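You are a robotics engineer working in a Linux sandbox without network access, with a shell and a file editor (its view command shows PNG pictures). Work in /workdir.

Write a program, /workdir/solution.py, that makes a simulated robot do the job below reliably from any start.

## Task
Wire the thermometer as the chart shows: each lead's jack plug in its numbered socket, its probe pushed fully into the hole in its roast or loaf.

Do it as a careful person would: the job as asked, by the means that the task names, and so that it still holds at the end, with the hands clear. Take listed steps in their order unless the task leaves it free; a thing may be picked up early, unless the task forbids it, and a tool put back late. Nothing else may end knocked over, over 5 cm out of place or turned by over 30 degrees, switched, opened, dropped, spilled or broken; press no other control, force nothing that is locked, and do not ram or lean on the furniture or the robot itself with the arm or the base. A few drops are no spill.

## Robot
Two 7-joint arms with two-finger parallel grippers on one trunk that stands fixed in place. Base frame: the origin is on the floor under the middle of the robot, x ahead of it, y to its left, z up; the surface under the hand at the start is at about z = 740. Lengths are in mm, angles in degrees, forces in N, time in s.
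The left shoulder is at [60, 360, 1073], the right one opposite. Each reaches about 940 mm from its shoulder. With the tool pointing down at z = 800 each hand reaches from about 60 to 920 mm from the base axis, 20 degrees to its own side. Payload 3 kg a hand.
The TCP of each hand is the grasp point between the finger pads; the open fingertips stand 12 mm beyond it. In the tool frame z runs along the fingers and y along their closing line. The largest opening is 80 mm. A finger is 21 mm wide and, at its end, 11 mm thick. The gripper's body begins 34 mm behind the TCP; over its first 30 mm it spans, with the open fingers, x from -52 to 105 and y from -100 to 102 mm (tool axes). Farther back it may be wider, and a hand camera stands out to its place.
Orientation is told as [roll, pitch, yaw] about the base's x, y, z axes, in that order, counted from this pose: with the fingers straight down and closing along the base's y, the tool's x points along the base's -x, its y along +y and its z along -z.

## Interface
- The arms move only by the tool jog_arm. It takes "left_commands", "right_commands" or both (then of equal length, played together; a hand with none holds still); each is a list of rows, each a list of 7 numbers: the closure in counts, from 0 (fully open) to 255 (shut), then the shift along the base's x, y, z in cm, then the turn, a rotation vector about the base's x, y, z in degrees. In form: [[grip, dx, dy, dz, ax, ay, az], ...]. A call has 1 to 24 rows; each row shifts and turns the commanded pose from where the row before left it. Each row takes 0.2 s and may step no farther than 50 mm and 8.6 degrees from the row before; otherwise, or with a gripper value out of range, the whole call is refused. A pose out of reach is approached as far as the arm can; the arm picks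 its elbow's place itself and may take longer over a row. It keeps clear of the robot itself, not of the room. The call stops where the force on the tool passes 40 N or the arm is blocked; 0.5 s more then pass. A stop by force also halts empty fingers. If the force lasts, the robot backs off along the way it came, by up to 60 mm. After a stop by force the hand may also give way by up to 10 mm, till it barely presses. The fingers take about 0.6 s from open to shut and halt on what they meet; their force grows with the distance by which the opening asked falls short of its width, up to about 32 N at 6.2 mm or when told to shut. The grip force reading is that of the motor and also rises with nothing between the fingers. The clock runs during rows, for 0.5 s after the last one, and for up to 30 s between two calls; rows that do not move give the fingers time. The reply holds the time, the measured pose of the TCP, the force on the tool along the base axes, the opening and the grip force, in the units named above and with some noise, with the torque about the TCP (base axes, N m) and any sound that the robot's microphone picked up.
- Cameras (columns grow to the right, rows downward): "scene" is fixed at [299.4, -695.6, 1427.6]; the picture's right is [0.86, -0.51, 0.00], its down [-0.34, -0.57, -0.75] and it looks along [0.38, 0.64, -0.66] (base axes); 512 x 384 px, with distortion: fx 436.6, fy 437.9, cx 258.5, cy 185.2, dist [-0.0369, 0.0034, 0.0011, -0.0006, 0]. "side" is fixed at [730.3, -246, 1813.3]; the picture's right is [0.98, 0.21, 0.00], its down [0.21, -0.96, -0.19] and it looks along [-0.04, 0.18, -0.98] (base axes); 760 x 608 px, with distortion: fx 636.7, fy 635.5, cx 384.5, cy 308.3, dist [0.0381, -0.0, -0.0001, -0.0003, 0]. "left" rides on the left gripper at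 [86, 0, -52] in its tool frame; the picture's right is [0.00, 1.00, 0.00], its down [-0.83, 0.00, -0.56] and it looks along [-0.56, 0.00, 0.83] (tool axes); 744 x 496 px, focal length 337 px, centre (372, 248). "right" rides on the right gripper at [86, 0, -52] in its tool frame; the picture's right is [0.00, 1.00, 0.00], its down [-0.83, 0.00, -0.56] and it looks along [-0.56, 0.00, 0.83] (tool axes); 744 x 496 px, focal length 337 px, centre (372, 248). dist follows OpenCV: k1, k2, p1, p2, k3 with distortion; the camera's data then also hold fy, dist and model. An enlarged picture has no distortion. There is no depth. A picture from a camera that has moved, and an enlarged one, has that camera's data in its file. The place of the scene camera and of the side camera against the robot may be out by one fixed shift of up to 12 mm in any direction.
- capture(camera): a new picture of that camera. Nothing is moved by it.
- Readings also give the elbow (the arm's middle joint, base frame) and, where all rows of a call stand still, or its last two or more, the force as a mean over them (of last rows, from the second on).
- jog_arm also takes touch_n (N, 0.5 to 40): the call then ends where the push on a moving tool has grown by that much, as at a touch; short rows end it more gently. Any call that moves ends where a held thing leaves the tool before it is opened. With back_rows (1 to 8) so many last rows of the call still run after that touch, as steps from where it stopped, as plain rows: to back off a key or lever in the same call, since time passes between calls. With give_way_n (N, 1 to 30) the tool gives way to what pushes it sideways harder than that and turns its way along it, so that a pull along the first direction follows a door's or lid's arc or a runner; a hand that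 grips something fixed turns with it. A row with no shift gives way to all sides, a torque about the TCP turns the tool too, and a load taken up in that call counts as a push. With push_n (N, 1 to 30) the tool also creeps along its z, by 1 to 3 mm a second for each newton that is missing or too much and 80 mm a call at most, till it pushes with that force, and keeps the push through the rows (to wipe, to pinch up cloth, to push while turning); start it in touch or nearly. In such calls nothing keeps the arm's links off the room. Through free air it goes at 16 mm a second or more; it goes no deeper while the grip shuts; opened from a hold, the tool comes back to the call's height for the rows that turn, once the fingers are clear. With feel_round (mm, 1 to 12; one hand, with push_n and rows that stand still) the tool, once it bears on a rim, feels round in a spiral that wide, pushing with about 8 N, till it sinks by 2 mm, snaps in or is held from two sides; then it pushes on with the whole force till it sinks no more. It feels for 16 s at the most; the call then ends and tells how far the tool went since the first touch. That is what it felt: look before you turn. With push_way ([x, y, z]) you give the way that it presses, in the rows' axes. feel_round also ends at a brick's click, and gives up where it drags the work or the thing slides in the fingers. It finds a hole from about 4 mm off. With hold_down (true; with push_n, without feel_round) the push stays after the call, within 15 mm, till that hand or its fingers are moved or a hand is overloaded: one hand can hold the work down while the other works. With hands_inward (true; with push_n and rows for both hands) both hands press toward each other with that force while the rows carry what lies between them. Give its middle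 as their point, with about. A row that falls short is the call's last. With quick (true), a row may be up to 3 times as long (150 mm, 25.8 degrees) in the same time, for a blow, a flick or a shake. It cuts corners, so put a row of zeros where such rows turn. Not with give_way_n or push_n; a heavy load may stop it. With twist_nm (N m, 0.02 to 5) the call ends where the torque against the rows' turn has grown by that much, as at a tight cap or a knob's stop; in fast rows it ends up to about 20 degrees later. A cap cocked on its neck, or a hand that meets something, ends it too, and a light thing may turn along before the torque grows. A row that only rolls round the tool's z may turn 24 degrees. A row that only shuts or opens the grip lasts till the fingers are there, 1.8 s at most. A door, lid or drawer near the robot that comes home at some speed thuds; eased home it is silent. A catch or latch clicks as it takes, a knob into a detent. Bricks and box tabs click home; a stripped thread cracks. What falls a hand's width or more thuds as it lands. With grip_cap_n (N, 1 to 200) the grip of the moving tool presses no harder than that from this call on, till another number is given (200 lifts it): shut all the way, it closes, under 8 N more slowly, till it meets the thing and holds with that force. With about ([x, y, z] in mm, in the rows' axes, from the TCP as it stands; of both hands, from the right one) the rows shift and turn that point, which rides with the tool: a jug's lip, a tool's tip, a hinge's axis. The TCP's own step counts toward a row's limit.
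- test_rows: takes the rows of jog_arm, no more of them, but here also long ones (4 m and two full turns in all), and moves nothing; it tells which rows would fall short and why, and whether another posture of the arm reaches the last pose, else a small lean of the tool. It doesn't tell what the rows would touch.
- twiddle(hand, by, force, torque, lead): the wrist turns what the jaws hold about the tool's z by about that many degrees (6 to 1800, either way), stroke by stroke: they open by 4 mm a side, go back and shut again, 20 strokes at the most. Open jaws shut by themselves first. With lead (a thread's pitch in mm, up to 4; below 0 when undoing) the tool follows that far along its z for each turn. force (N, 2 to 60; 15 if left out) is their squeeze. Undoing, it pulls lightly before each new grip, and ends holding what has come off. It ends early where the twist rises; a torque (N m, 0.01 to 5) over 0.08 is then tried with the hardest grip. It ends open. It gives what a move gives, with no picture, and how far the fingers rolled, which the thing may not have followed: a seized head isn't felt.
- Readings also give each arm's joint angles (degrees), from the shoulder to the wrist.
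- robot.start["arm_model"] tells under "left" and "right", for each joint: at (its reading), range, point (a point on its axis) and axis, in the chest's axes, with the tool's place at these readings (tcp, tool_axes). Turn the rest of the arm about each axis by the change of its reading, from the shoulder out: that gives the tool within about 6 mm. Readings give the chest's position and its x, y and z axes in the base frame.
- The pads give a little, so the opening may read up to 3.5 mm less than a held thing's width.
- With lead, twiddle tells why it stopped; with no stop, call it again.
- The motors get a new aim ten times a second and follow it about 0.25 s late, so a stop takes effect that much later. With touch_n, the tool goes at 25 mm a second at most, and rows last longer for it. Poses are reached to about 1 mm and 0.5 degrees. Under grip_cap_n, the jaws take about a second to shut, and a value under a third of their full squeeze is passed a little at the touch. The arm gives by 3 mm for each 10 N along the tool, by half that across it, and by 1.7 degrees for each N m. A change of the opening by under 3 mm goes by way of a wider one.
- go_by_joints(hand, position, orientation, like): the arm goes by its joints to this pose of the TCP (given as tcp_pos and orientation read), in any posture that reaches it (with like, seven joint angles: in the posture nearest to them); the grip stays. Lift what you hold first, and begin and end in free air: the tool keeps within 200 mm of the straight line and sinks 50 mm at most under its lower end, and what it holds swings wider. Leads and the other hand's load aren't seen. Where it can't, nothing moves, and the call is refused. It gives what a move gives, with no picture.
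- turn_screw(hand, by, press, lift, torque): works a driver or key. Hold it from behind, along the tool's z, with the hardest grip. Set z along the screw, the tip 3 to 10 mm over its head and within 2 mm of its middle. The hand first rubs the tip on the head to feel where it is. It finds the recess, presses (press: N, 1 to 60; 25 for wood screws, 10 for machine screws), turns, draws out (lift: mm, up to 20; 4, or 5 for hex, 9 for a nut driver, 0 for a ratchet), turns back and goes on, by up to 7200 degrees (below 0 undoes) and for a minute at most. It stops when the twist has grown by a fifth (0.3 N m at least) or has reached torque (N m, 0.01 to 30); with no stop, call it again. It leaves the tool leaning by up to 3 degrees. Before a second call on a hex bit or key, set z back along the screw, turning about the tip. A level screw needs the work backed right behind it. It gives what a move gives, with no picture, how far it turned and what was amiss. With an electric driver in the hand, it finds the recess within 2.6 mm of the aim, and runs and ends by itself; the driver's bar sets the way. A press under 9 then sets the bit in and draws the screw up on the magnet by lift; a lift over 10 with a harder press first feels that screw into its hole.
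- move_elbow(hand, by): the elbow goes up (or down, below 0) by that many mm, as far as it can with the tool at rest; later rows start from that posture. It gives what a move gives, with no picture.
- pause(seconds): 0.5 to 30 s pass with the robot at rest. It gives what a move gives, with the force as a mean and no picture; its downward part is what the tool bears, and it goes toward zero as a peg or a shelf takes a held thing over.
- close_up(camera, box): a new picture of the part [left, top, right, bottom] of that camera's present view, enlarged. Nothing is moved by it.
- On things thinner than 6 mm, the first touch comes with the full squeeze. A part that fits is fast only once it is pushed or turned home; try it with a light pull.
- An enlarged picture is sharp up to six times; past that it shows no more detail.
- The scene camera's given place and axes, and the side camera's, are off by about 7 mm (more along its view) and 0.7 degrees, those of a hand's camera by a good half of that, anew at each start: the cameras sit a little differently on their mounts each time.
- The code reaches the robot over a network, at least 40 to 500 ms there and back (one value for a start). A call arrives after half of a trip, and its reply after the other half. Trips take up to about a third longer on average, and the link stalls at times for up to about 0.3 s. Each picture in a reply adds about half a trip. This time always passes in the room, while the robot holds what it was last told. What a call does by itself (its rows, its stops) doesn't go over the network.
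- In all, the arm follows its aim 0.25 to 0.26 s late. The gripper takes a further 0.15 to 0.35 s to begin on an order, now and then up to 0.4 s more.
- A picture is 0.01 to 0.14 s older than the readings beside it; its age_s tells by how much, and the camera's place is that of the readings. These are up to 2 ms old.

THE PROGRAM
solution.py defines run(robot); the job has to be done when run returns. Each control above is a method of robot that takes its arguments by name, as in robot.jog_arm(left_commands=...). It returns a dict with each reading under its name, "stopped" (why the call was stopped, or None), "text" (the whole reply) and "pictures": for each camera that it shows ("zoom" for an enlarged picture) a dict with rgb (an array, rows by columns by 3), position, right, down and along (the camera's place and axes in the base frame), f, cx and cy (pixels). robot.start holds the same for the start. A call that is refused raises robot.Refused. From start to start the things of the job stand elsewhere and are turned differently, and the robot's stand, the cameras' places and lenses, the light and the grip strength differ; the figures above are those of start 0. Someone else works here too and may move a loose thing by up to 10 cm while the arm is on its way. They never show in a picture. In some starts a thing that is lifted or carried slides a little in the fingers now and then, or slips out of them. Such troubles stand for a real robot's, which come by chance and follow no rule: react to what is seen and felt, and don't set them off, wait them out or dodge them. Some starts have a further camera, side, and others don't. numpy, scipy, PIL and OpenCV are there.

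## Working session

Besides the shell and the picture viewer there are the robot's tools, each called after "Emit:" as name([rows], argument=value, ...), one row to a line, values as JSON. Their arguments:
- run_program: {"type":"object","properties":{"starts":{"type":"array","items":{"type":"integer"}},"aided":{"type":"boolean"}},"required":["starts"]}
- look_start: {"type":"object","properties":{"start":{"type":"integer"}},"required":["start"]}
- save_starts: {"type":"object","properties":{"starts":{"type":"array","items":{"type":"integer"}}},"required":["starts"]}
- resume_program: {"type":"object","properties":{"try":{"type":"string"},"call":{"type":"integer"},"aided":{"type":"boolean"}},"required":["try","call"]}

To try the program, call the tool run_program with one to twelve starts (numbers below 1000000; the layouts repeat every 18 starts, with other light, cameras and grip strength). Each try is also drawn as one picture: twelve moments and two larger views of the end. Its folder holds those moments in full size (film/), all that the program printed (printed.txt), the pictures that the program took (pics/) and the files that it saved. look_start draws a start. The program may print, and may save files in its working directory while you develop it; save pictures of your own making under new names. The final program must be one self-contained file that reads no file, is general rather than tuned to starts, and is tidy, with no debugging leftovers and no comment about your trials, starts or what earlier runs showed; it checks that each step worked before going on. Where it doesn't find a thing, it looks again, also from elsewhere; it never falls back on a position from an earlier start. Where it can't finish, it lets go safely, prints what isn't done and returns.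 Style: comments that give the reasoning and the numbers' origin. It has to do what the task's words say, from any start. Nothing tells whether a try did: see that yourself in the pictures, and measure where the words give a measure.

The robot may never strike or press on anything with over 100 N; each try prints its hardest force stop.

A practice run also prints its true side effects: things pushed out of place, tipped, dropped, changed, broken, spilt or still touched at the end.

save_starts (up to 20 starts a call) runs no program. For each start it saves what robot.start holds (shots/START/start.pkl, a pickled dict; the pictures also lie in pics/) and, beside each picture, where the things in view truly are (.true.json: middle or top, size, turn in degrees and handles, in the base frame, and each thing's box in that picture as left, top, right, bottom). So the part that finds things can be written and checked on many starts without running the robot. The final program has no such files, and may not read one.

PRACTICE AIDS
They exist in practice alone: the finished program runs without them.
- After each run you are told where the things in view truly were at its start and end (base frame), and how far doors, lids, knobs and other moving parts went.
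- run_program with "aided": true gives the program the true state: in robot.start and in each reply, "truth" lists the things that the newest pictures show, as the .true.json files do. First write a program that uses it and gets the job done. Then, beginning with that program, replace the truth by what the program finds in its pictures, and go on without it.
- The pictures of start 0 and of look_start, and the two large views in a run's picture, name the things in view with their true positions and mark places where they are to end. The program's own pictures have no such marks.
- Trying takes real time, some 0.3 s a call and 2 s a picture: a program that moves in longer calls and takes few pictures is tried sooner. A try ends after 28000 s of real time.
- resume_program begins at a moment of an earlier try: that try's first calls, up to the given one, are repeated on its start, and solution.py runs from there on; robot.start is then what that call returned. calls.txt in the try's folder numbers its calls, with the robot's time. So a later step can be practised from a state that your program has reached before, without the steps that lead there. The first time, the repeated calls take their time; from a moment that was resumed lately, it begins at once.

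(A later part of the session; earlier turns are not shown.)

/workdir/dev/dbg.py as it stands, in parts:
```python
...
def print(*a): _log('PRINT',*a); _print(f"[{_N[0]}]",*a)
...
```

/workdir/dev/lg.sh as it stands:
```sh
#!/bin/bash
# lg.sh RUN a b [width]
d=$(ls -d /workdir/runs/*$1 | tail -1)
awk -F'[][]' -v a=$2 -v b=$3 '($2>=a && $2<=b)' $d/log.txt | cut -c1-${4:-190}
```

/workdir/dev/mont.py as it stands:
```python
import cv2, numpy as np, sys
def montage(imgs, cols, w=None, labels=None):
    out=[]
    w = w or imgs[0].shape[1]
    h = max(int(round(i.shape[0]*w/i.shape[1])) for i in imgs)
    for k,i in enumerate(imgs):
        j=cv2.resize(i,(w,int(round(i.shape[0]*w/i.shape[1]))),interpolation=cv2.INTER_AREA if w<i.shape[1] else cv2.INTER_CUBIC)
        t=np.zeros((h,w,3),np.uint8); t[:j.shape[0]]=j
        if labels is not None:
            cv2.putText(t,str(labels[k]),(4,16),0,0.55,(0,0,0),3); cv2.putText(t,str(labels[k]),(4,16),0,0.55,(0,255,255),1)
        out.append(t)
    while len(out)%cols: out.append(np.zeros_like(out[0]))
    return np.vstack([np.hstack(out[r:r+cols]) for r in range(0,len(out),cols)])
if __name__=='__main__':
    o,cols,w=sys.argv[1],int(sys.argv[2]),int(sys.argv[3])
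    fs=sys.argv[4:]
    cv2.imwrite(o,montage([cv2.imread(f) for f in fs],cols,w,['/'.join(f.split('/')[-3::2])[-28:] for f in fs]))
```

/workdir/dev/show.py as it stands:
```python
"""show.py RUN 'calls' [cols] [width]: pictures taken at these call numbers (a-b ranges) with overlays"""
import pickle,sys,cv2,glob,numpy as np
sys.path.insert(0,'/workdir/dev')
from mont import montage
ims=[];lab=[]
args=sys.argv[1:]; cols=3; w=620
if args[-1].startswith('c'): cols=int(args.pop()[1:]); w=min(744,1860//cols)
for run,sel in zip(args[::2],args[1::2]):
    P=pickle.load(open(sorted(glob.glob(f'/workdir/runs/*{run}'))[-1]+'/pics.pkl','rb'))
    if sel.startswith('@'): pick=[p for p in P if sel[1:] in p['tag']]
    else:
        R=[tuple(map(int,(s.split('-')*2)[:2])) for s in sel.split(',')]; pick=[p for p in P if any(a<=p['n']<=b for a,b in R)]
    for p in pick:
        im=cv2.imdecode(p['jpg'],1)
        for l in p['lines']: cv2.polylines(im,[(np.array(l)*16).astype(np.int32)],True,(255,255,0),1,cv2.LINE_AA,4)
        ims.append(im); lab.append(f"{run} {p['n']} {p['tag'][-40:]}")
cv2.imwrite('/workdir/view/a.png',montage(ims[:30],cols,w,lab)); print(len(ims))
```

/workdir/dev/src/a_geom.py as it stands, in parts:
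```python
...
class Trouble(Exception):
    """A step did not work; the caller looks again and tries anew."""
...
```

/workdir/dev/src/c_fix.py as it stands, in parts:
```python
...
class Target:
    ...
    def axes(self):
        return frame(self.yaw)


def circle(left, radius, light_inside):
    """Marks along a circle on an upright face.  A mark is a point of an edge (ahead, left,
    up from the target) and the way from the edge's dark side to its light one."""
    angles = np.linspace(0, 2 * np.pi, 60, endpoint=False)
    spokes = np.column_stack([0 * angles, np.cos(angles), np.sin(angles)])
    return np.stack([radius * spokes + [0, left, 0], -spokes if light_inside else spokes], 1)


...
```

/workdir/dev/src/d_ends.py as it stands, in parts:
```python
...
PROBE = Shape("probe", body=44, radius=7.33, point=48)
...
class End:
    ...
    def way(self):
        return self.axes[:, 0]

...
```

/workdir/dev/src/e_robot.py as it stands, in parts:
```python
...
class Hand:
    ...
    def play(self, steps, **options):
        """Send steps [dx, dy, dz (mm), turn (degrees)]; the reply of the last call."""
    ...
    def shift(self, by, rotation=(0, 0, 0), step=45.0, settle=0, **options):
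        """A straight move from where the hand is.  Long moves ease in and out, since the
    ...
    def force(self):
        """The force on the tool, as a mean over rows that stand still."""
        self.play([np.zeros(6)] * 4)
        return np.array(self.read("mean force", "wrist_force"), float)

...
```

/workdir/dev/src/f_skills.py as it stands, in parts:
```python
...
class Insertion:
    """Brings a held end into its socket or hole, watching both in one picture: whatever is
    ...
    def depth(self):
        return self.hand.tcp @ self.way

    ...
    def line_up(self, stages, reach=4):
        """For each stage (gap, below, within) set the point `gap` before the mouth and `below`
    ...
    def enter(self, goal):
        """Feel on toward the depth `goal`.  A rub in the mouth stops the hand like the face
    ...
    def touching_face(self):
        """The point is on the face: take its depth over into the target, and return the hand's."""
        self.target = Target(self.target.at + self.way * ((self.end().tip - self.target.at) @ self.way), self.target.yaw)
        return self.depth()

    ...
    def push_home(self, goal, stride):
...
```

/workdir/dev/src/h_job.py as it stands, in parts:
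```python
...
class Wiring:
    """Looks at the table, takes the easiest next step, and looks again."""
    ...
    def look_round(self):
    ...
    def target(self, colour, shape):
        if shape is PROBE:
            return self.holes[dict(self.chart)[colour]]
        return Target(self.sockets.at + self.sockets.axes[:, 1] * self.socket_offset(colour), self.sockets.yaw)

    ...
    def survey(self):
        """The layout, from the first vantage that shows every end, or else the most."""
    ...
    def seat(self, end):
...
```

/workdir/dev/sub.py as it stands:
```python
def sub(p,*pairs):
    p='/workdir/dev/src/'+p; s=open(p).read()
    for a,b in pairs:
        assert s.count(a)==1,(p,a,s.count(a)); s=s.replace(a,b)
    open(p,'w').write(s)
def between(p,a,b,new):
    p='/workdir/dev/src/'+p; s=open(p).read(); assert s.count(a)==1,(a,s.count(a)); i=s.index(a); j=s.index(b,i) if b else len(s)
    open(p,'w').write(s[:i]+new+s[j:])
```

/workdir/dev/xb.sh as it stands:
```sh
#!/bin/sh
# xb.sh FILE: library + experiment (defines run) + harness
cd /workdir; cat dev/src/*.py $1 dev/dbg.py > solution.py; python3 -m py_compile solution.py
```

```bash
cd /workdir && python3 dev/show.py 029_start50 '337,341,351,400-402' 029_start39 '240-244' 029_start44 '403-408' c4; for s in 39 44 50; do grep -E "off \[|enter>feel|STEP seat .* probe" runs/029_start$s/log.txt | awk '/STEP/{p=($4=="yellow"||$4=="green")&&$5=="probe"} p' | sed 's/changed by as much.*comm[a]*/TOUCH/; s/twist.*//; s/l [0-9]* g 255.*->//; s/F \[.*w [0-9.]*//' | grep -B1 -E "feel|STEP" | grep -v '^--' | cut -c1-100 | tr '\n' ' ' | sed 's/\[[0-9]*\] STEP/\nSTEP/g; s/enter>feel//g; s/  */ /g'; echo; done
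```

```text
8

STEP seat yellow probe [608.9 357.7 747.4] 106 - [240] off [7.2 0.5 0.7] [241] [675.8 196.4 790.7] [0 -16 4] TOUCH T [706 199 785] 90 [242] [675.6 196.5 790.6] [0 -16 3] TOUCH T [706 199 785] 90 [246] off [8.1 -0 -0.3] [247] [675.3 198.8 793.2] [0 -16 3] TOUCH T [706 200 785] 90 [248] [675.8 199 793.4] [0 -16 3] TOUCH T [707 200 785] 90 [250] off [7.7 0.3 0.5] [251] [676 197.5 792.3] [0 -16 3] TOUCH T [707 200 785] 90 [252] [676.1 197.5 792.4] [0 -16 3] TOUCH T [707 200 785] 90 [254] off [8.4 0.5 -0.5] [255] [675.1 196.7 792.3] [0 -16 3] TOUCH T [706 199 785] 90 [256] [675.2 196.6 792.3] [0 -16 3] TOUCH T [706 199 785] 90 
STEP seat yellow probe [607.4 360.4 746.6] 103 - [333] off [7.6 0.1 -0.2] [334] [674.7 196.6 793.6] [0 -16 3] TOUCH T [707 200 785] 90 [335] [686.1 197.5 793.1] [0 -16 4] T [719 199 785] 90 
STEP seat green probe [626.7 373.6 746.5] 68 - [469] off [6.3 -0.4 0.1] [470] [667.9 338.5 793.7] [0 -15 4] T [700 339 786] 89 [471] [676.4 336.9 794.4] [0 -15 4] T [707 339 786] 89 

STEP seat yellow probe [551.1 252.7 749 ] 84 - [344] off [5.5 0.2 -0.2] [345] [675.4 164.7 791.8] [0 -16 -5] TOUCH T [709 161 785] 90 [346] [683.2 162.4 792.6] [0 -16 -5] TOUCH T [717 159 785] 90 
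STEP seat green probe [586.3 162.4 746.4] 125 - [400] off [7.5 0.5 -0.5] [401] [683.6 303.1 796 ] [0 -17 -5] TOUCH T [718 300 785] 90 [402] [684 303.4 796.1] [0 -17 -5] TOUCH T [718 300 785] 90 [408] off [7.4 0.8 0.1] [409] [683.8 302.5 795.6] [0 -17 -5] TOUCH T [717 300 784] 90 [410] [683.8 302.5 795.7] [0 -17 -5] TOUCH T [718 300 784] 90 [414] off [7 0.1 -0.2] [415] [689.5 301 796.3] [0 -17 -5] TOUCH T [723 300 785] 90 [416] [689.3 301.1 796.3] [0 -17 -5] TOUCH T [723 300 785] 90 [422] off [8.2 -0.3 -0.6] [423] [684.4 304.6 796 ] [0 -17 -5] TOUCH T [717 301 783] 90 [424] [684.4 304.7 796 ] [0 -17 -5] TOUCH T [717 301 783] 90 
STEP seat green probe [601.8 253 747.2] 78 - [483] off [8.3 0.4 0.6] [484] [691.3 301.3 792.6] [0 -16 -4] TOUCH T [722 300 785] 90 [485] [702.8 300.5 793.5] [0 -16 -4] TOUCH T [732 299 785] 90 

STEP seat yellow probe [544.2 309.7 748.1] 72 - [337] off [7.7 0 0.5] [338] [694.4 141.5 790.3] [-11 -16 10] TOUCH T [726 144 784] 90 [339] [694.5 141.6 790.2] [-11 -16 10] TOUCH T [726 144 784] 90 [341] off [9 0.2 -0.1] [342] [694.7 141.4 791.1] [-11 -16 10] TOUCH T [726 144 784] 90 [343] [694.8 141.3 791.2] [-11 -16 10] TOUCH T [726 144 784] 90 [351] off [8.9 0.5 -0.5] [352] [694.6 142 790.4] [-11 -16 10] TOUCH T [726 143 784] 90 [353] [694.7 142.2 790.4] [-11 -16 10] TOUCH T [726 143 784] 90 [355] off [9 0.4 -0.3] [356] [693.1 140.6 789.9] [-11 -16 10] TOUCH T [726 144 784] 90 [357] [693.2 140.6 790.1] [-11 -16 10] TOUCH T [726 144 784] 90 
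STEP seat yellow probe [545.6 308.1 748.1] 70 - [393] off [7.1 0.3 0.3] [394] [696.5 141.5 791.4] [-20 -14 12] TOUCH T [726 144 785] 89 [395] [696.5 141.4 791.4] [-20 -14 12] TOUCH T [726 143 785] 89 [399] off [6 0.4 0.7] [400] [694.9 142.4 790.7] [-20 -14 12] TOUCH T [725 143 784] 89 [401] [695 142.4 790.7] [-20 -14 12] TOUCH T [725 143 784] 89 [403] off [8 0.1 0.6] [404] [694.5 142.4 790.6] [-20 -14 12] TOUCH T [726 143 784] 89 [405] [694.6 142.5 790.7] [-20 -14 12] TOUCH T [726 143 784] 89 [407] off [7.3 0.4 0.7] [408] [696.7 142.6 791.4] [-21 -14 12] TOUCH T [727 144 785] 89 [409] [697 142.7 791.4] [-21 -14 12] TOUCH T [727 144 785] 89 
STEP seat yellow probe [544.9 308.5 748.2] 69 - [445] off [7.8 -0.3 -0 ] [446] [698 143.6 792.3] [-20 -14 12] T [730 144 785] 89 [447] [709.5 144.2 791.7] [-20 -14 12] T [740 146 785] 89 
STEP seat green probe [617.1 229.8 747.7] 66 - [536] off [7.6 -0.1 -0.3] [537] [686.7 279.6 788.2] [0 -15 7] T [715 283 785] 90 [538] [697.8 282.1 788.8] [0 -15 7] T [724 285 785] 90 
```

View /workdir/view/a.png

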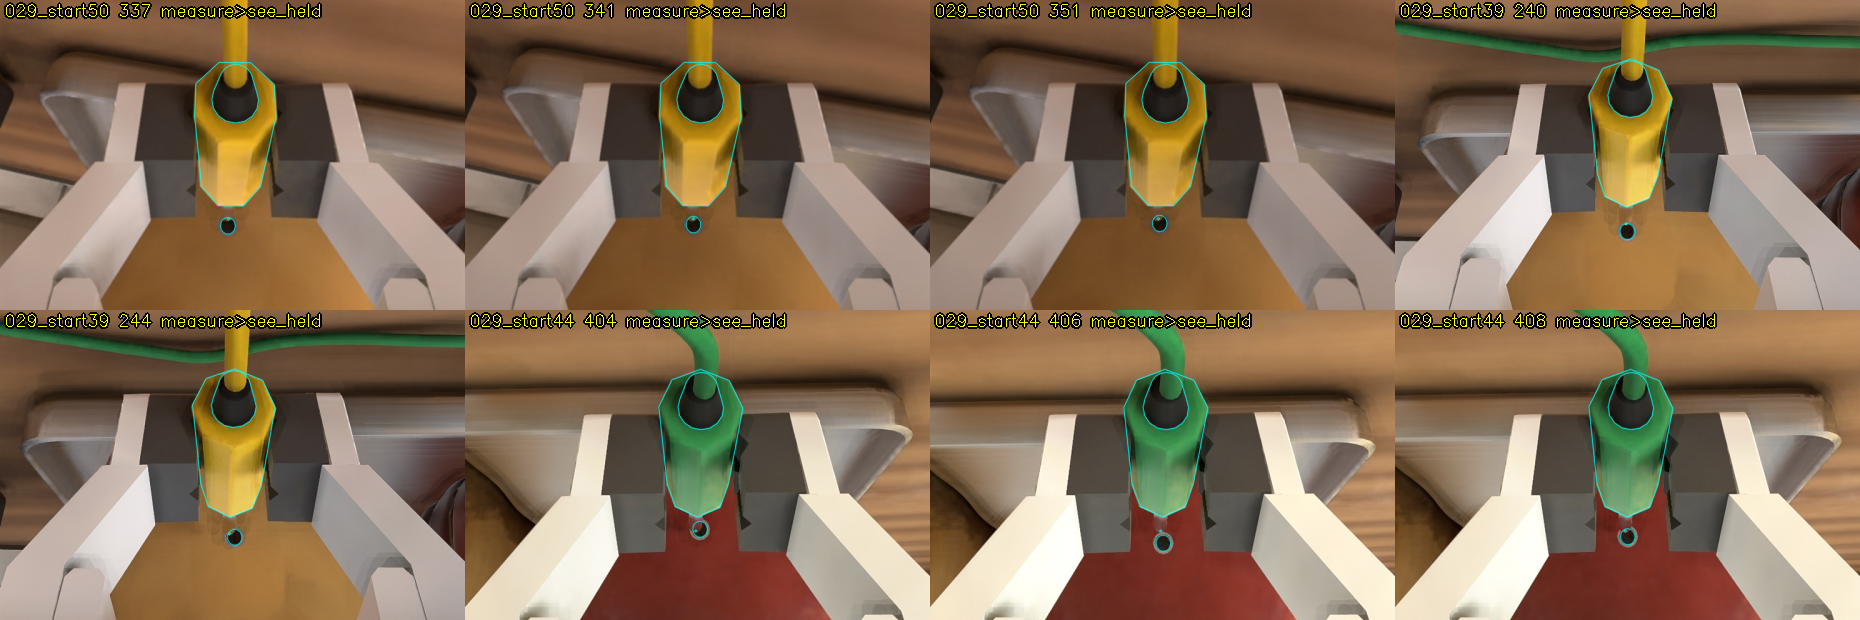

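```bash
cd /workdir && cat > dev/x4.py <<'E'

def _wiggle(s,radius,n):
    a=np.linspace(0,2*np.pi,9); ring=radius*np.column_stack([0*a,np.cos(a),np.sin(a)])
    path=np.concatenate([[[0,0,0]],ring,[[0,0,0]]])@s.target.axes.T
    s.hand.play([np.r_[d,0,0,0] for d in np.diff(path,axis=0)],push_n=n,push_way=s.way.tolist())
def _probe_in(s):
    stages,reach=[(18,3,2),(7,0,0.8)],12
    for off in [(0,0),(1.5,0),(-1.5,0),(0,1.5),(0,-1.5),(2.5,0),(-2.5,0),(0,2.5),(0,-2.5),(1,1),(-1,-1)]:
        face=s.line_up(stages,reach)+s.depth(); stages,reach=stages[-1:],8
        s.hand.shift(s.target.axes@np.r_[0,off],settle=1)
        out=[s.enter(face+14)-face]
        if out[0]<9:
            for radius in (1.2,2,3):
                _wiggle(s,radius,3); out.append(s.depth()-face)
                if out[-1]>9: break
        print(off,np.round(out,1),s.hand.force()-s.rest)
        s.hand.shift(s.way*(face-10-s.depth()),step=4,settle=1)
    raise SystemError
Insertion.probe_in=_probe_in
def run(robot):
    job=Wiring(robot); job.look_round(); lay=job.survey()
    end=next(e for e in lay.loose if e.key==('yellow',PROBE)); _STATE['key']='yellow probe'
    try: job.seat(end)
    except SystemError: pass
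E
dev/xb.sh dev/x4.py
```

```text
(no output)
```

Emit:
run_program(starts=[50,39], aided=true)

```text
start 50: the program ran to its end; ended at 255 s after 147 calls; force stops 0; side effects: th yellow lead probe is still touched; picture: runs/030_start50/film.png
truly, at the start (base frame, mm): blue probe lead middle [629.0, 76.0, 742.0]; blue jack plug middle [629.0, 347.0, 746.0], turned -178.0 degrees; blue probe middle [631.0, -220.0, 747.0], turned -1.0 degrees; yellow probe lead middle [542.0, 28.0, 742.0]; yellow jack plug middle [538.0, -243.0, 746.0], turned -179.0 degrees; yellow probe middle [548.0, 324.0, 747.0], turned -2.0 degrees; green probe lead middle [660.0, -67.0, 742.0]; green jack plug middle [644.0, -337.0, 746.0], turned 178.0 degrees; green probe middle [679.0, 229.0, 747.0], turned -4.0 degrees; red probe lead middle [580.0, -92.0, 742.0]; red jack plug middle [579.0, 179.0, 746.0], turned -178.0 degrees; red probe middle [582.0, -388.0, 747.0], turned -1.0 degrees; beef roast middle [837.0, 299.0, 786.0], turned -83.0 degrees; bread loaf middle [861.0, 160.0, 794.0], turned -83.0 degrees; small trussed chicken middle [628.0, 524.0, 785.0], turned -90.0 degrees; roasting tin middle [850.0, 230.0, 749.0], turned -83.0 degrees
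truly, at the end (base frame, mm): blue probe lead middle [629.0, 76.0, 742.0]; blue jack plug middle [629.0, 347.0, 746.0], turned -178.0 degrees; blue probe middle [631.0, -220.0, 747.0], turned -1.0 degrees; yellow probe lead middle [538.0, -21.0, 750.0]; yellow jack plug middle [536.0, -273.0, 747.0], turned -177.0 degrees; yellow probe middle [711.0, 141.0, 784.0], turned -84.0 degrees; green probe lead middle [660.0, -67.0, 742.0]; green jack plug middle [644.0, -337.0, 746.0], turned 178.0 degrees; green probe middle [679.0, 229.0, 747.0], turned -4.0 degrees; red probe lead middle [580.0, -92.0, 742.0]; red jack plug middle [579.0, 179.0, 746.0], turned -178.0 degrees; red probe middle [582.0, -388.0, 747.0], turned -1.0 degrees; bread loaf middle [865.0, 161.0, 794.0], turned -83.0 degrees; roasting tin middle [850.0, 230.0, 749.0], turned -83.0 degrees; grey thermometer middle [785.0, -36.0, 804.0], turned -83.0 degrees; beef roast middle [837.0, 299.0, 786.0], turned -83.0 degrees
[42] (0, 0) [14.9] [-0.1 -1.4  0.1]
[50] (1.5, 0) [12.8] [ 0.4 -1.8  0.3]
[60] (-1.5, 0) [14.8] [-0.7  1.5 -0.2]
[67] (0, 1.5) [6.1 9.3] [-0.6  0.2 -2.2]
[79] (0, -1.5) [ 4.7  7.2 10.5] [-1.1 -0.1  3.3]
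[93] (2.5, 0) [ 5.6  7.3 15.9] [ 0.2 -0.1  0.6]
[106] (-2.5, 0) [ 4.8 10.4] [0.  0.1 0.6]
[116] (0, 2.5) [ 5.3  6.8 11. ] [-1.5  0.4 -2.2]
[127] (0, -2.5) [ 7.5 13.1] [-0.7 -0.4  3. ]
[135] (1, 1) [13.2] [ 0.5 -1.3 -0.5]
[146] (-1, -1) [ 7.6 14.9] [0.2 0.5 0.5]
16:s-yr

start 39: the program ran to its end; ended at 242 s after 137 calls; force stops 0; side effects: th yellow lead probe is still touched; picture: runs/030_start39/film.png
truly, at the start (base frame, mm): blue probe lead middle [646.0, -23.0, 742.0]; blue jack plug middle [640.0, 248.0, 746.0], turned -177.0 degrees; blue probe middle [654.0, -319.0, 747.0], turned 1.0 degrees; yellow probe lead middle [595.0, 62.0, 742.0]; yellow jack plug middle [583.0, -209.0, 746.0], turned 179.0 degrees; yellow probe middle [610.0, 358.0, 747.0], turned -4.0 degrees; green probe lead middle [689.0, 56.0, 742.0]; green jack plug middle [680.0, -215.0, 746.0], turned 180.0 degrees; green probe middle [699.0, 352.0, 747.0], turned -3.0 degrees; red probe lead middle [563.0, -19.0, 742.0]; red jack plug middle [577.0, 251.0, 746.0], turned 179.0 degrees; red probe middle [548.0, -315.0, 747.0], turned -4.0 degrees; bread loaf middle [842.0, 208.0, 794.0], turned -86.0 degrees; beef roast middle [826.0, 348.0, 786.0], turned -86.0 degrees; grey thermometer middle [813.0, 10.0, 804.0], turned -90.0 degrees; pork roast middle [856.0, -191.0, 782.0], turned -91.0 degrees
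truly, at the end (base frame, mm): blue probe lead middle [646.0, -23.0, 742.0]; blue jack plug middle [640.0, 248.0, 746.0], turned -177.0 degrees; blue probe middle [654.0, -319.0, 747.0], turned 1.0 degrees; yellow probe lead middle [579.0, 17.0, 751.0]; yellow jack plug middle [580.0, -232.0, 747.0], turned 162.0 degrees; yellow probe middle [686.0, 192.0, 786.0], turned 155.0 degrees; green probe lead middle [689.0, 56.0, 742.0]; green jack plug middle [680.0, -215.0, 746.0], turned 180.0 degrees; green probe middle [699.0, 352.0, 747.0], turned -3.0 degrees; red probe lead middle [563.0, -19.0, 742.0]; red jack plug middle [577.0, 251.0, 746.0], turned 178.0 degrees; red probe middle [548.0, -315.0, 747.0], turned -4.0 degrees; bread loaf middle [844.0, 206.0, 794.0], turned -85.0 degrees; roasting tin middle [836.0, 278.0, 749.0], turned -86.0 degrees; beef roast middle [826.0, 348.0, 786.0], turned -86.0 degrees; grey thermometer middle [813.0, 10.0, 804.0], turned -90.0 degrees
[42] (0, 0) [ 7.6 13. ] [ 0.4 -0.  -0.4]
[50] (1.5, 0) [14.1] [ 0.5 -0.6 -0.4]
[59] (-1.5, 0) [ 7.6 10.8] [-0.5 -0.1 -2.5]
[67] (0, 1.5) [ 8.4 11.1] [-1.2  0.6 -2.6]
[75] (0, -1.5) [13.2] [-0.4  1.7 -0.6]
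[87] (2.5, 0) [14.4] [ 0.5 -0.3 -2. ]
[98] (-2.5, 0) [8.  8.  9.2] [-2.   1.7 -0.5]
[106] (0, 2.5) [9.] [-1.   0.2  0. ]
[118] (0, -2.5) [13.1] [-0.4  1.  -0.2]
[127] (1, 1) [10.7] [-1.1 -0.  -0.8]
[136] (-1, -1) [12.6] [-0.4  0.4 -0.1]
16:s-yr
```

```bash
cd /workdir && python3 - <<'E'
import sys; sys.path.insert(0,'/workdir/dev')
from sub import *
between('f_skills.py','    def probe_in(self):','    def run(self):','''    def stir(self, radius):
        """Circle once with the point under a light push, so that it slips off the mouth's rim."""
        path = np.pad(circle(0, radius, False)[np.r_[0:60:6, 0], 0], ((1, 1), (0, 0))) @ self.target.axes.T
        self.hand.play([np.r_[step, 0, 0, 0] for step in np.diff(path, axis=0)], push_n=3, push_way=self.way.tolist())

    def probe_in(self):
        stages, reach = [(18, 3, 2), (7, 0, 0.8)], 12
        for _ in range(3):
            face = self.line_up(stages, reach) + self.depth()
            # The needle hides the hole by the time it touches, so the last mm or two are felt.
            for radius in (0, 1.2, 2, 3):
                if radius:
                    self.stir(radius)
                if self.enter(face + 18) > face + 10:
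                    # The food may slide up to 20 mm, till it meets the back of its tin.
                    return self.push_home(face + PROBE.point + 26, 5)
            self.touching_face()
            self.hand.shift(-10 * self.way, step=4, settle=1)
            stages, reach = stages[-1:], 5
        raise Trouble("the needle did not find the hole")

''')
E
cat > dev/lq.sh <<'E'
#!/bin/bash
/workdir/dev/lg.sh $1 $2 $3 260 | sed 's/come_down><genexpr>/cd/; s/changed by as much.*comm[a]*/TOUCH/; s/ g 255//' | cut -c1-${4:-165}
E
chmod +x dev/lq.sh; dev/lq.sh 029_start42 199 307 | grep -v circ | head -90
```

```text
[199] close_at>touch_down l 21 g 194 [0 0 -20.1] touch=3 -> [580 175.4 756 ] [0 -25 90] F [0 -0.5 -1.1] w 19.1 row 16 TOUCH T [580 186 746] 90
[200] close_at>open_to l 2 [0 0 0] -> [580.1 175.5 756 ] [0 -25 90] F [-0.1 0.3 0.2] w 10.9 T [580 186 746] 91
[201] carry l 5 [0 0 59] touch=8 -> [577.7 174.5 815.2] [0 -25 90] F [0.2 0.2 0.1] w 10.9 T [579 185 805] 91
[202] fit red plug [578.5 182.9 805 ] yaw 88.8 up 1.5 q 0.72 tool [-4.7 -0.1 12.7] lean 23.4 err [0.9 0.4 0.1] 91
[203] carry l 1 [2.4 1 -0.2] touch=8 -> [581.2 176.2 815.2] [0 -25 90] F [0.5 -0.2 1.6] w 10.9 T [582 186 805] 91
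[204] carry l 16 [36.7 -220.4 -0.2] [-9 -7 -90] touch=8 -> [618.2 -43.7 813.6] [-11 -23 4] F [-1 -0.7 0 ] w 10.9 T [629 -45 805] 90
[205] carry l 7 [78.3 -2.5 -20.3] touch=8 -> [697.2 -46.4 793 ] [-11 -23 4] F [-0.7 -0.4 -0.2] w 10.9 T [707 -48 784] 90
[206] __init__>force l 4 [0 0 0] -> [697.1 -46.5 793 ] [-11 -23 4] F [-0.1 0 -0 ] w 10.9 T [707 -48 784] 90
[207] fit red plug [704.6 -47.9 782.7] yaw -0.1 up -0.3 q 0.89 tool [-3.6 0.2 12.2] lean 23.6 err [0.6 0.1 -1.3] 90
[207] off [31.6 0.9 4.5] twist [0.3 -1.3 -1.4]
[208] plug_in>line_up l 11 [17.5 1.3 -0.8] [0 -1 -1] touch=4 -> [713.9 -45.2 792.9] [-11 -24 3] F [0.2 0.2 -0.2] w 10.9 T [725 -47 784] 91
[209] fit red plug [722.7 -46.3 782 ] yaw -1.9 up 1.3 q 0.85 tool [-3.8 0.1 12.3] lean 23.4 err [0.7 0.6 -1.9] 91
[209] off [13.6 0.4 3.7] twist [-0.2 0.3 0.4]
[210] plug_in>line_up l 6 [6.6 0.2 -0.8] touch=4 -> [722.8 -44.2 792.6] [-11 -24 3] F [0.1 -0.1 -0.3] w 10.9 T [732 -46 783] 91
[211] fit red plug [729.8 -46 781.7] yaw -1.8 up 1.2 q 0.89 tool [-3.6 0.1 12.1] lean 23.5 err [0.8 -0.1 -1.2] 91
[211] off [6.6 -0.9 4.5] twist [-0.2 0.2 0.3]
[212] plug_in>feel l 23 [15.6 -0.4 0 ] touch=2.5 -> [728.9 -44.9 791 ] [-11 -24 3] F [0.4 -0.5 -0.2] w 10.9 row 13 TOUCH T [739 -47 782] 91
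[213] plug_in l 2 [-3 0.1 0 ] -> [725.5 -44.6 791.2] [-11 -24 3] F [-0.7 0.8 0.3] w 10.9 T [736 -47 782] 91
[214] fit red plug [733 -47.2 782 ] yaw -2.1 up 1.3 q 0.90 tool [-3.7 0.1 12.2] lean 23.5 err [0.1 -0.3 0.1] 91
[214] off [4.1 -0.5 4.9] twist [-0.1 0.3 0.6]
[215] plug_in>line_up l 5 [1.1 -0.5 4.9] touch=4 -> [725.3 -45.2 795.6] [-11 -24 3] F [0 0.3 0 ] w 10.9 T [736 -47 787] 91
[216] fit red plug [734.1 -46.1 786.5] yaw -2.1 up 1.4 q 0.92 tool [-3.8 0.1 12.2] lean 23.4 err [1.1 0.9 -0.4] 91
[216] off [3.1 0.2 0.1] twist [-0.2 0.4 0.6]
[217] enter>feel l 17 [11.6 -0.3 0 ] touch=2.5 -> [730 -45.4 795.9] [-11 -24 3] F [-0.6 0.3 0.2] w 10.9 row 7 TOUCH T [741 -47 788] 91
[218] enter>feel l 10 [6.9 -0.2 0 ] touch=2.5 -> [731.6 -44.8 796.1] [-11 -24 3] F [-0.5 1.2 -0.7] w 10.9 row 5 TOUCH T [742 -47 788] 91
[219] enter>feel l 8 [5.3 -0.1 0 ] touch=2.5 -> [732.1 -44.8 796.1] [-11 -24 3] F [0.7 1.5 0.1] w 10.9 row 2 TOUCH T [743 -47 788] 91
[220] fit red plug [740.1 -47.6 787.3] yaw -2.2 up 1.5 q 0.94 tool [-3.6 0 12.1] lean 23.3 err [0.1 -0.7 -0.7] 91
[221] straighten>force l 4 [0 0 0] -> [732.1 -44.8 796 ] [-11 -24 3] F [0.1 1 -0.2] w 10.9 T [743 -47 788] 91
[222] push_home>straighten l 4 [0 0 0] grip_=2 -> [732.1 -44.8 796 ] [-11 -24 3] F [0.1 0.4 -0 ] w 11.8 T [743 -47 788] 91
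[223] push_home>straighten l 13 [-1.7 -0.5 -0.2] [-1 -10 3] -> [728.9 -45.9 797.1] [-12 -35 6] F [-0.6 0.6 -0.5] w 11.8 T [741 -47 788] 91
[224] push_home>straighten l 4 [0 0 0] grip_=200 -> [728.9 -45.9 797.1] [-12 -35 6] F [0 0.1 -0.1] w 11.0 T [741 -47 788] 91
[225] fit red plug [737.5 -48.6 788.1] yaw -2.4 up 4.7 q 0.72 tool [-2.2 -0.4 12.4] lean 30.9 err [-0.4 -1.7 0.4] 91
[226] straighten>force l 4 [0 0 0] -> [728.9 -45.8 797.1] [-12 -35 6] F [0 0.2 -0.1] w 11.0 T [741 -47 788] 91
[227] push_home>straighten l 4 [0 0 0] grip_=2 -> [728.8 -46 797.1] [-12 -35 6] F [0.1 -0 -0 ] w 11.9 T [741 -48 788] 91
[228] push_home>straighten l 5 [0.4 -0.4 2.7] [0 3 1] -> [730.2 -46.1 799.7] [-12 -32 7] F [-0.6 -0.4 -0.3] w 11.9 T [741 -48 789] 88
[229] push_home>straighten l 4 [0 0 0] grip_=200 -> [730.2 -46.2 799.7] [-12 -32 7] F [-0.2 -0.2 -0.2] w 10.9 T [741 -48 789] 88
[230] fit red plug [737.6 -47.5 787.5] yaw -2.0 up 0.1 q 0.64 tool [-0.9 -0.3 12 ] lean 32.6 err [-0.4 0.4 -1.5] 88
[230] fit red plug [737.4 -47.7 786.5] yaw -3.0 up -4.4 q 0.66 tool [-0.2 -0.3 12.8] lean 37.2 err [-0.6 0.1 -2.7] 88
[230] fit red plug [739.8 -46.8 788 ] yaw 1.2 up 2.3 q 0.73 tool [-3.1 0.3 12.7] lean 29.9 err [1.8 1.2 -0.8] 88
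[231] straighten>force l 4 [0 0 0] -> [730.2 -46.2 799.7] [-12 -32 7] F [-0.1 0 -0.2] w 10.9 T [741 -48 789] 88
[232] push_home>straighten l 4 [0 0 0] grip_=2 -> [730.2 -46.3 799.7] [-12 -32 7] F [0.3 0.1 0.2] w 11.9 T [741 -48 789] 88
[233] push_home>straighten l 5 [0.1 1.8 1.3] [0 0 -2] -> [729.7 -43.2 799.9] [-12 -31 4] F [-0.3 -0.1 -0.5] w 11.9 T [741 -47 790] 85
[234] push_home>straighten l 4 [0 0 0] grip_=200 -> [729.7 -43.2 799.9] [-12 -31 4] F [-0.1 -0 -0.1] w 10.8 T [741 -47 790] 85
[235] push_home>push l 8 [2 -0.1 0 ] -> [731 -44.5 799.2] [-12 -31 5] F [-1.4 1.8 -0.3] w 10.8 T [742 -47 790] 85
[236] push>give_way l 2 [0 0.6 -0.1] -> [731.2 -44.4 799.2] [-12 -31 4] F [-2.1 0.4 0.1] w 10.8 T [743 -47 790] 85
[237] push_home>push l 8 [2 -0.1 0 ] -> [732.4 -44.9 800.1] [-12 -31 4] F [-3.2 1.1 -0.1] w 10.8 T [744 -47 790] 85
[238] push_home>push l 8 [2 -0.1 0 ] -> [733.1 -43.6 800.4] [-12 -31 4] F [-2.7 1.1 1.1] w 10.8 T [745 -47 790] 85
[239] push>give_way l 2 [0 0.3 0.4] -> [733.2 -43.5 800.5] [-12 -31 4] F [-3.4 -0.7 0.5] w 10.8 T [745 -47 790] 85
[240] push_home>push l 8 [2 -0.1 0 ] -> [734.5 -45.1 800.2] [-12 -31 4] F [-6.7 2.1 1.1] w 10.8 T [746 -47 790] 85
[241] push>give_way l 2 [0 0.6 0.4] -> [734.5 -45 800.3] [-12 -31 4] F [-4.5 0.9 -1.2] w 10.8 T [746 -47 790] 85
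[242] push_home>push l 8 [2 -0.1 0 ] -> [736.7 -45.3 799.9] [-12 -31 4] F [-6.3 -0.9 -1 ] w 10.8 T [748 -47 790] 85
[243] push>give_way l 2 [-0 -0.4 -0.3] -> [736.7 -45.3 799.9] [-12 -31 4] F [-4.9 -0.5 -0.7] w 10.8 T [748 -47 790] 85
[244] push_home>push l 8 [2 -0.1 0 ] -> [738.8 -46.8 800.7] [-12 -31 4] F [-6 -1.6 -1.5] w 10.8 T [750 -49 790] 85
[245] push>give_way l 2 [-0 -0.6 -0.5] -> [738.8 -46.9 800.6] [-12 -31 4] F [-4.9 -2.4 -1.2] w 10.8 T [750 -49 790] 85
[246] push_home>push l 8 [2 -0.1 0 ] -> [740.8 -46.9 800.9] [-12 -31 4] F [-6.2 -2.8 -0.5] w 10.8 T [752 -49 790] 85
[247] push>give_way l 2 [-0 -1 -0.2] -> [740.8 -46.9 800.9] [-12 -31 4] F [-7 -1.8 0.7] w 10.8 T [752 -49 790] 85
[248] push_home>push l 8 [2 -0.1 0 ] -> [742.2 -48.3 800.8] [-12 -31 4] F [-6.8 -1.8 -0.4] w 10.8 T [753 -50 790] 85
[249] push>give_way l 2 [-0 -0.7 -0.1] -> [742 -47.7 799.8] [-12 -31 4] F [-6.3 -0.5 0.4] w 10.8 T [754 -50 790] 85
[250] push_home>push l 8 [2 -0.1 0 ] -> [745.2 -48.6 800.3] [-12 -31 4] F [-6.5 -3.1 -0.6] w 10.8 T [756 -51 790] 86
[251] push>give_way l 2 [-0 -1 -0.2] -> [745.2 -48.7 800.3] [-12 -31 4] F [-6.2 -1.9 0.9] w 10.8 T [756 -51 790] 86
[252] push_home>push l 8 [2 -0.1 0 ] -> [746.5 -49.8 800 ] [-12 -31 4] F [-7 -1.6 0.5] w 10.8 T [757 -52 789] 86
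[253] push>give_way l 2 [-0 -0.6 0.2] -> [746.7 -50 800 ] [-12 -31 4] F [-7.7 -0.1 1.3] w 10.8 T [757 -52 789] 86
[254] push_home>push l 8 [2 -0.1 0 ] -> [747.2 -49.9 799.9] [-12 -31 4] F [-6.8 -2.2 -1.4] w 10.8 T [759 -52 789] 87
[255] push>give_way l 2 [-0 -0.8 -0.5] -> [748.4 -51.2 798.6] [-12 -31 4] F [-6.7 -1.6 -1.7] w 10.8 T [760 -53 789] 87
[256] push_home>push l 8 [2 -0.1 0 ] -> [751 -52.1 799.4] [-12 -31 4] F [-6.9 -2.8 -0.5] w 10.8 T [762 -53 789] 87
[257] push>give_way l 2 [-0 -1 -0.2] -> [751 -52.1 799.4] [-12 -31 4] F [-8.1 -2.6 -0.5] w 10.8 T [762 -53 789] 87
[258] push_home>push l 8 [2 -0.1 0 ] -> [752.9 -52.4 799.8] [-12 -31 4] F [-6.9 -1.9 -1.5] w 10.8 T [764 -54 789] 87
[259] push>give_way l 2 [-0 -0.7 -0.5] -> [753.3 -52.7 799.7] [-12 -31 4] F [-7 -0.6 0.2] w 10.8 T [764 -54 789] 87
[260] plug_in>push_home l 4 [-3 0.1 0 ] -> [752.9 -52.4 799.6] [-12 -31 4] F [0.6 -3.3 -1.7] w 10.8 T [764 -54 789] 88
[261] fit red plug [761.8 -55.4 789 ] yaw -2.0 up 0.2 q 0.60 tool [-1.8 0.1 12.2] lean 31.7 err [0.8 -1.5 0.1] 88
[261] fit red plug [761.7 -55.2 787.2] yaw -1.1 up -7.7 q 0.62 tool [-0.8 0.6 13.6] lean 39.2 err [0.7 -1.2 -2.2] 88
[261] fit red plug [763.1 -55.3 789.3] yaw -1.5 up 1.9 q 0.80 tool [-3.1 0.2 12.7] lean 29.9 err [2.1 -1.3 0.4] 88
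[262] straighten>force l 4 [0 0 0] -> [752.9 -52.3 799.6] [-12 -31 4] F [1.1 -4 -1.8] w 10.8 T [764 -54 789] 88
[263] straighten>give_way l 2 [-0 -1 -0.6] -> [752.9 -52.4 799.6] [-12 -31 4] F [-1.2 -1.1 0.2] w 10.8 T [764 -54 789] 88
[264] straighten>force l 4 [0 0 0] -> [752.9 -52.5 799.6] [-12 -31 4] F [-1.7 -2.5 -0.8] w 10.8 T [764 -54 789] 88
[265] straighten>give_way l 2 [-0 -0.9 -0.3] -> [752.9 -52.5 799.6] [-12 -31 4] F [-1.7 -2.7 0.8] w 10.8 T [764 -54 789] 88
[266] straighten>force l 4 [0 0 0] -> [752.9 -52.5 799.5] [-12 -31 4] F [-2 -1.5 0.6] w 10.8 T [764 -54 789] 88
[267] straighten>give_way l 2 [-0 -0.5 0.2] -> [752.9 -52.6 799.6] [-12 -31 5] F [0.4 0.1 -0.4] w 10.8 T [764 -54 789] 88
[268] push_home>straighten l 4 [0 0 0] grip_=2 -> [752.9 -52.9 799.4] [-12 -31 4] F [-0.2 -0.4 -0.4] w 11.8 T [764 -55 789] 88
[269] push_home>straighten l 4 [-0.3 0.4 0.6] [0 -2 0] -> [752.4 -52.4 799.3] [-12 -33 5] F [1.7 -2.5 -1.2] w 11.8 T [763 -54 789] 88
[270] push_home>straighten l 4 [0 0 0] grip_=200 -> [752.4 -52.4 799.3] [-12 -33 5] F [1.5 -2.4 -0.7] w 10.6 T [763 -54 789] 88
[271] fit red plug [761.8 -55 788.8] yaw -2.1 up 2.4 q 0.74 tool [-2.3 -0 12.5] lean 31.6 err [1.8 -1 -0.1] 88
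[272] straighten>force l 4 [0 0 0] -> [752.4 -52.4 799.3] [-12 -33 5] F [1.3 -2.5 -0.4] w 10.6 T [763 -54 789] 88
[273] straighten>give_way l 2 [-0 -0.8 -0.1] -> [752.4 -52.5 799.3] [-12 -33 5] F [-0.1 -0.1 -0.1] w 10.6 T [763 -54 789] 88
[274] straighten>force l 4 [0 0 0] -> [752.4 -52.5 799.3] [-12 -33 5] F [-0.1 -0.6 0.2] w 10.6 T [763 -54 789] 88
[275] push_home>straighten l 4 [0 0 0] grip_=2 -> [752.4 -52.7 799.3] [-12 -33 5] F [-0.1 -0.9 -0.3] w 11.8 T [763 -54 789] 88
[276] push_home>straighten l 3 [0 -0.1 0.8] [0 0 1] -> [752.4 -52.4 799.6] [-12 -33 6] F [0.2 -1.4 -1.5] w 11.8 T [763 -55 789] 88
[277] push_home>straighten l 4 [0 0 0] grip_=200 -> [752.4 -52.5 799.7] [-12 -33 6] F [-0.4 -1 -2.2] w 10.8 T [763 -55 789] 88
[278] fit red plug [760.2 -55.9 788.9] yaw -1.7 up 1.6 q 0.77 tool [-1.8 -0.1 12.3] lean 31.9 err [0.2 -1 0 ] 88
[279] straighten>force l 4 [0 0 0] -> [752.4 -52.4 799.7] [-12 -33 6] F [-0.6 -0.5 -2.8] w 10.8 T [763 -55 789] 88
```

```bash
cd /workdir && dev/lq.sh 029_start42 280 369 150 | grep -v "circ\|give_way\|force" | grep -v "fit.*q 0.[0-6]" | awk 'NR<22 || NR>44' | head -70; python3 dev/show.py 029_start42 '216,220,225,230,261,278' c3
```

```text
[282] push_home>straighten l 4 [0 0 0] grip_=2 -> [752.4 -52.5 799.5] [-12 -33 5] F [-0.2 -0.5 -0.4] w 12.0 T [763 -55 789] 88
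[283] push_home>straighten l 3 [-0.1 -0 0.6] [0 0 1] -> [753.3 -53.2 799 ] [-12 -33 6] F [0.4 -0.6 -0.7] w 12.0 T [763 -55 789] 88
[284] push_home>straighten l 4 [0 0 0] grip_=200 -> [753.2 -52.8 799.5] [-12 -33 6] F [0.9 -2.2 -1.6] w 10.9 T [763 -55 789] 88
[285] push_home>push l 8 [2 -0.1 0 ] -> [753.3 -52.9 799.5] [-12 -33 6] F [-5.7 -0.1 0.4] w 10.9 T [763 -55 789] 88
[286] push_home>push l 8 [2 -0.1 0 ] -> [753.6 -54.3 797.7] [-12 -33 6] F [-6.4 -1.4 -0.5] w 10.9 T [765 -56 789] 88
[288] push_home>push l 8 [2 -0.1 0 ] -> [755.8 -55.1 798.1] [-12 -33 6] F [-7 -1.9 -0.4] w 10.9 T [767 -57 789] 88
[290] push_home>push l 8 [2 -0.1 0 ] -> [758.3 -55.2 797.3] [-12 -33 6] F [-7.3 -1.9 0 ] w 10.9 T [770 -57 788] 89
[292] push_home>push l 8 [2 -0.1 0 ] -> [759.3 -56.1 798.6] [-12 -33 6] F [-6.4 -2.8 -1.6] w 10.9 T [772 -58 788] 89
[294] push_home>push l 8 [2 -0.1 0 ] -> [762.1 -56.9 797.9] [-12 -33 6] F [-5.8 -1.8 -0.8] w 10.9 T [773 -59 788] 90
[296] push_home>push l 8 [2 -0.1 0 ] -> [763.8 -58.3 797.5] [-12 -33 6] F [-4.5 -3.6 -2.4] w 10.9 T [776 -59 788] 90
[298] push_home>push l 8 [2 -0.1 0 ] -> [767 -58.4 797.3] [-12 -33 6] F [-4.5 -3.5 -0.9] w 10.9 T [778 -60 788] 91
[300] push_home>push l 8 [2 -0.1 0 ] -> [767.6 -59.1 797 ] [-12 -33 6] F [-8 -1.2 -0.1] w 11.0 T [779 -60 788] 91
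[302] l 17 [-71.2 1.9 0 ] touch=12 -> [698.1 -57.5 796.2] [-12 -33 6] F [1 -0.6 -0.4] w 10.9 T [710 -59 788] 91
[303] put_back>carry l 4 [-1.6 11.3 -2.9] [0 11 -1] touch=8 -> [697.9 -45 794 ] [-11 -23 4] F [-0.2 -0.9 -0.7] w 10.9 T [707 -47 783] 80
[304] put_back>carry l 7 [-80 0.8 21 ] [0 0 0] touch=8 -> [617.5 -44.4 814.8] [-11 -23 4] F [-0.5 0.3 -0.4] w 10.9 T [626 -46 803] 80
[305] put_back>carry l 16 [-37.4 219.9 0.2] [9 6 90] touch=8 -> [579.1 175.1 814.6] [0 -25 90] F [0.1 1 -0.5] w 10.9 T [579 186 804] 82
[306] put_back>carry l 1 [1 0.4 0.4] [0 0 0] touch=8 -> [579.6 176.4 815.5] [0 -24 90] F [-0.1 0.5 0.4] w 10.9 T [580 186 804] 82
[307] put_back>set_down l 15 [0 0 -57.5] touch=4 -> [580.5 176.3 758.2] [0 -25 90] F [1.1 -0.6 1.1] w 10.9 row 15 TOUCH T [581 186 748] 82
[307] PRINT red plug: it did not snap home
[308] park>open_to l 2 g 192 [0 0 0] -> [580 175.7 758.4] [0 -25 90] F [-0.1 -0 0.3] w 19.7 T [581 188 746] 90
[309] look_again>park l 8 g 192 [-10 0 141.6] -> [570.4 177.3 899.7] [0 -24 90] F [0.1 0 -0.6] w 19.7 T [581 188 746] 90
[333] carry l 8 [100.8 13.3 -16.9] touch=8 -> [719 -64.8 797 ] [-22 -22 16] F [-0.1 1.5 0.4] w 11.0 T [731 -68 786] 89
[335] fit red plug [728.4 -70.1 785.4] yaw 7.3 up 0.1 q 0.91 tool [-2.7 0.1 15.9] lean 23.9 err [0.1 -1.7 0.4] 90
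[335] off [33.6 1.2 2.7] twist [0.1 0.1 0.2]
[336] plug_in>line_up l 12 [19.3 3.7 -1.8] touch=4 -> [739.5 -60.3 795.2] [-22 -22 16] F [0.1 -0 -0.3] w 11.0 T [751 -64 782] 90
[337] fit red plug [748.2 -64 782.4] yaw 7.6 up -0.0 q 0.88 tool [-2.8 0.2 16 ] lean 24.0 err [0.3 0.3 0.4] 90
[337] off [13 -0.9 5.7] twist [0.1 -0 -0.1]
[338] plug_in>line_up l 6 [6.1 -0.1 1.2] touch=4 -> [745.3 -61.1 795.8] [-22 -22 16] F [-0.2 0.2 -0.2] w 11.0 T [756 -65 783] 90
[339] fit red plug [753.2 -65 782.4] yaw 7.3 up 0.4 q 0.90 tool [-2.7 0.1 15.8] lean 23.7 err [0.3 0.3 -0.6] 90
[339] off [8.1 1 4.4] twist [-0 0.4 0.1]
[340] plug_in>feel l 24 [16.3 2.1 0 ] touch=2.5 -> [750.6 -60.9 795.9] [-22 -22 16] F [-0.5 0.1 -0.3] w 11.0 row 11 TOUCH T [763 -64 784] 90
[341] plug_in l 2 [-3 -0.4 0 ] -> [747.5 -60 795.2] [-22 -22 16] F [-0.1 -0.2 -0.8] w 11.0 T [760 -63 784] 90
[342] fit red plug [757.3 -64.7 783 ] yaw 6.8 up 0.4 q 0.91 tool [-2.7 0 15.9] lean 23.8 err [0.1 -1.3 -1 ] 90
[342] off [2.8 0.8 4 ] twist [0.1 0.4 0.7]
[343] plug_in>line_up l 5 [-0.1 0.8 4 ] touch=4 -> [745.7 -60.3 799.9] [-22 -22 16] F [-0 0.2 0.1] w 11.0 T [759 -63 788] 90
[344] fit red plug [755.9 -63.9 787.7] yaw 6.9 up 0.3 q 0.89 tool [-2.7 0 15.9] lean 23.8 err [-0.1 -0.5 -0.3] 90
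[344] off [4 -0.1 -0 ] twist [0 0.3 0.6]
[345] enter>feel l 19 [12.7 1.7 0 ] touch=2.5 -> [753.4 -58.5 799.6] [-22 -23 16] F [0 0 -0.5] w 11.0 row 12 TOUCH T [766 -62 788] 90
[346] enter>feel l 8 [4.9 0.6 0 ] touch=2.5 -> [753.8 -59.1 799.6] [-22 -23 16] F [0.6 -0.9 -0.4] w 11.0 row 5 TOUCH T [767 -62 788] 90
[347] fit red plug [763.8 -63 787.7] yaw 7.0 up 0.8 q 0.95 tool [-2.7 0 15.8] lean 23.3 err [-0.3 -0.6 -0.2] 90
[349] push_home>straighten l 4 [0 0 0] grip_=2 -> [753.7 -59.2 799.6] [-22 -23 16] F [0.2 0 -0 ] w 11.7 T [767 -62 788] 90
[350] push_home>straighten l 12 [-2 -1 -0.5] [1 -8 4] -> [752.2 -59.4 799.3] [-23 -31 20] F [-0.7 0.4 -0.3] w 11.7 T [766 -63 788] 91
[351] push_home>straighten l 4 [0 0 0] grip_=200 -> [752.2 -59.4 799.3] [-23 -31 20] F [-0.1 0.1 -0.3] w 11.0 T [766 -63 788] 91
[352] fit red plug [764.2 -64.7 786.2] yaw 9.4 up 1.4 q 0.88 tool [-1.2 0.3 16.8] lean 31.4 err [1 -1.4 -1.7] 91
[353] push_home>push l 8 [2 0.3 0 ] -> [754 -60.2 799.1] [-23 -31 20] F [-2.1 -0.5 1.4] w 11.0 T [768 -63 787] 92
[355] push_home>push l 8 [2 0.3 0 ] -> [755.5 -59.2 798.9] [-23 -31 20] F [-2.2 -2.5 -0.2] w 11.0 T [770 -62 787] 92
[357] push_home>push l 8 [2 0.3 0 ] -> [757.8 -60.3 798.5] [-23 -31 20] F [-6.5 1 1.6] w 11.0 T [771 -62 787] 92
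[359] push_home>push l 8 [2 0.3 0 ] -> [758.2 -60.1 798.6] [-23 -31 20] F [-7.2 -0.9 0.5] w 11.0 T [771 -62 787] 92
[360] push_home>push l 8 [2 0.3 0 ] -> [759.9 -59.3 799.5] [-23 -31 20] F [-7.7 -1 1.7] w 11.0 T [774 -62 787] 92
[362] push_home>push l 8 [2 0.3 0 ] -> [763.3 -58.7 799.8] [-23 -31 20] F [-5.5 -1.3 0.8] w 11.0 T [776 -62 787] 91
[363] push_home>push l 8 [2 0.3 0 ] -> [764.5 -58.5 800.8] [-23 -31 20] F [-6.2 -0.9 -0 ] w 11.0 snap T [778 -61 788] 91
[364] open_to l 2 g 188 [0 0 0] -> [764.5 -58.6 801.2] [-23 -31 20] F [-0.6 -0.9 0.5] w 20.5 T [778 -61 788] 91
[365] l 5 g 188 [-19.8 -2.6 40 ] -> [746.7 -60.1 841.5] [-23 -31 20] F [0.2 -0.8 -0.5] w 20.8 T [778 -61 788] 91
[366] survey>park l 5 g 188 [-10 0 58.5] -> [737.9 -59.9 898.1] [-23 -31 20] F [-0.5 -0.2 0.1] w 20.8 T [778 -61 788] 91
[367] park>aim_camera l 12 g 0 [-94.6 336.2 103.2] [16 46 -15] -> [643.2 274.5 1002.6] [0 12 0] F [-0.4 -0.3 0.1] w 80.1 T [778 -61 788] 91
[368] park>aim_camera r 2 g 0 [2.6 0.7 -0.2] -> [644.8 -285.2 1001 ] [0 12 0] F [-1.1 -0.5 -0.5] w 79.9 T [778 -61 788] 91
6
```

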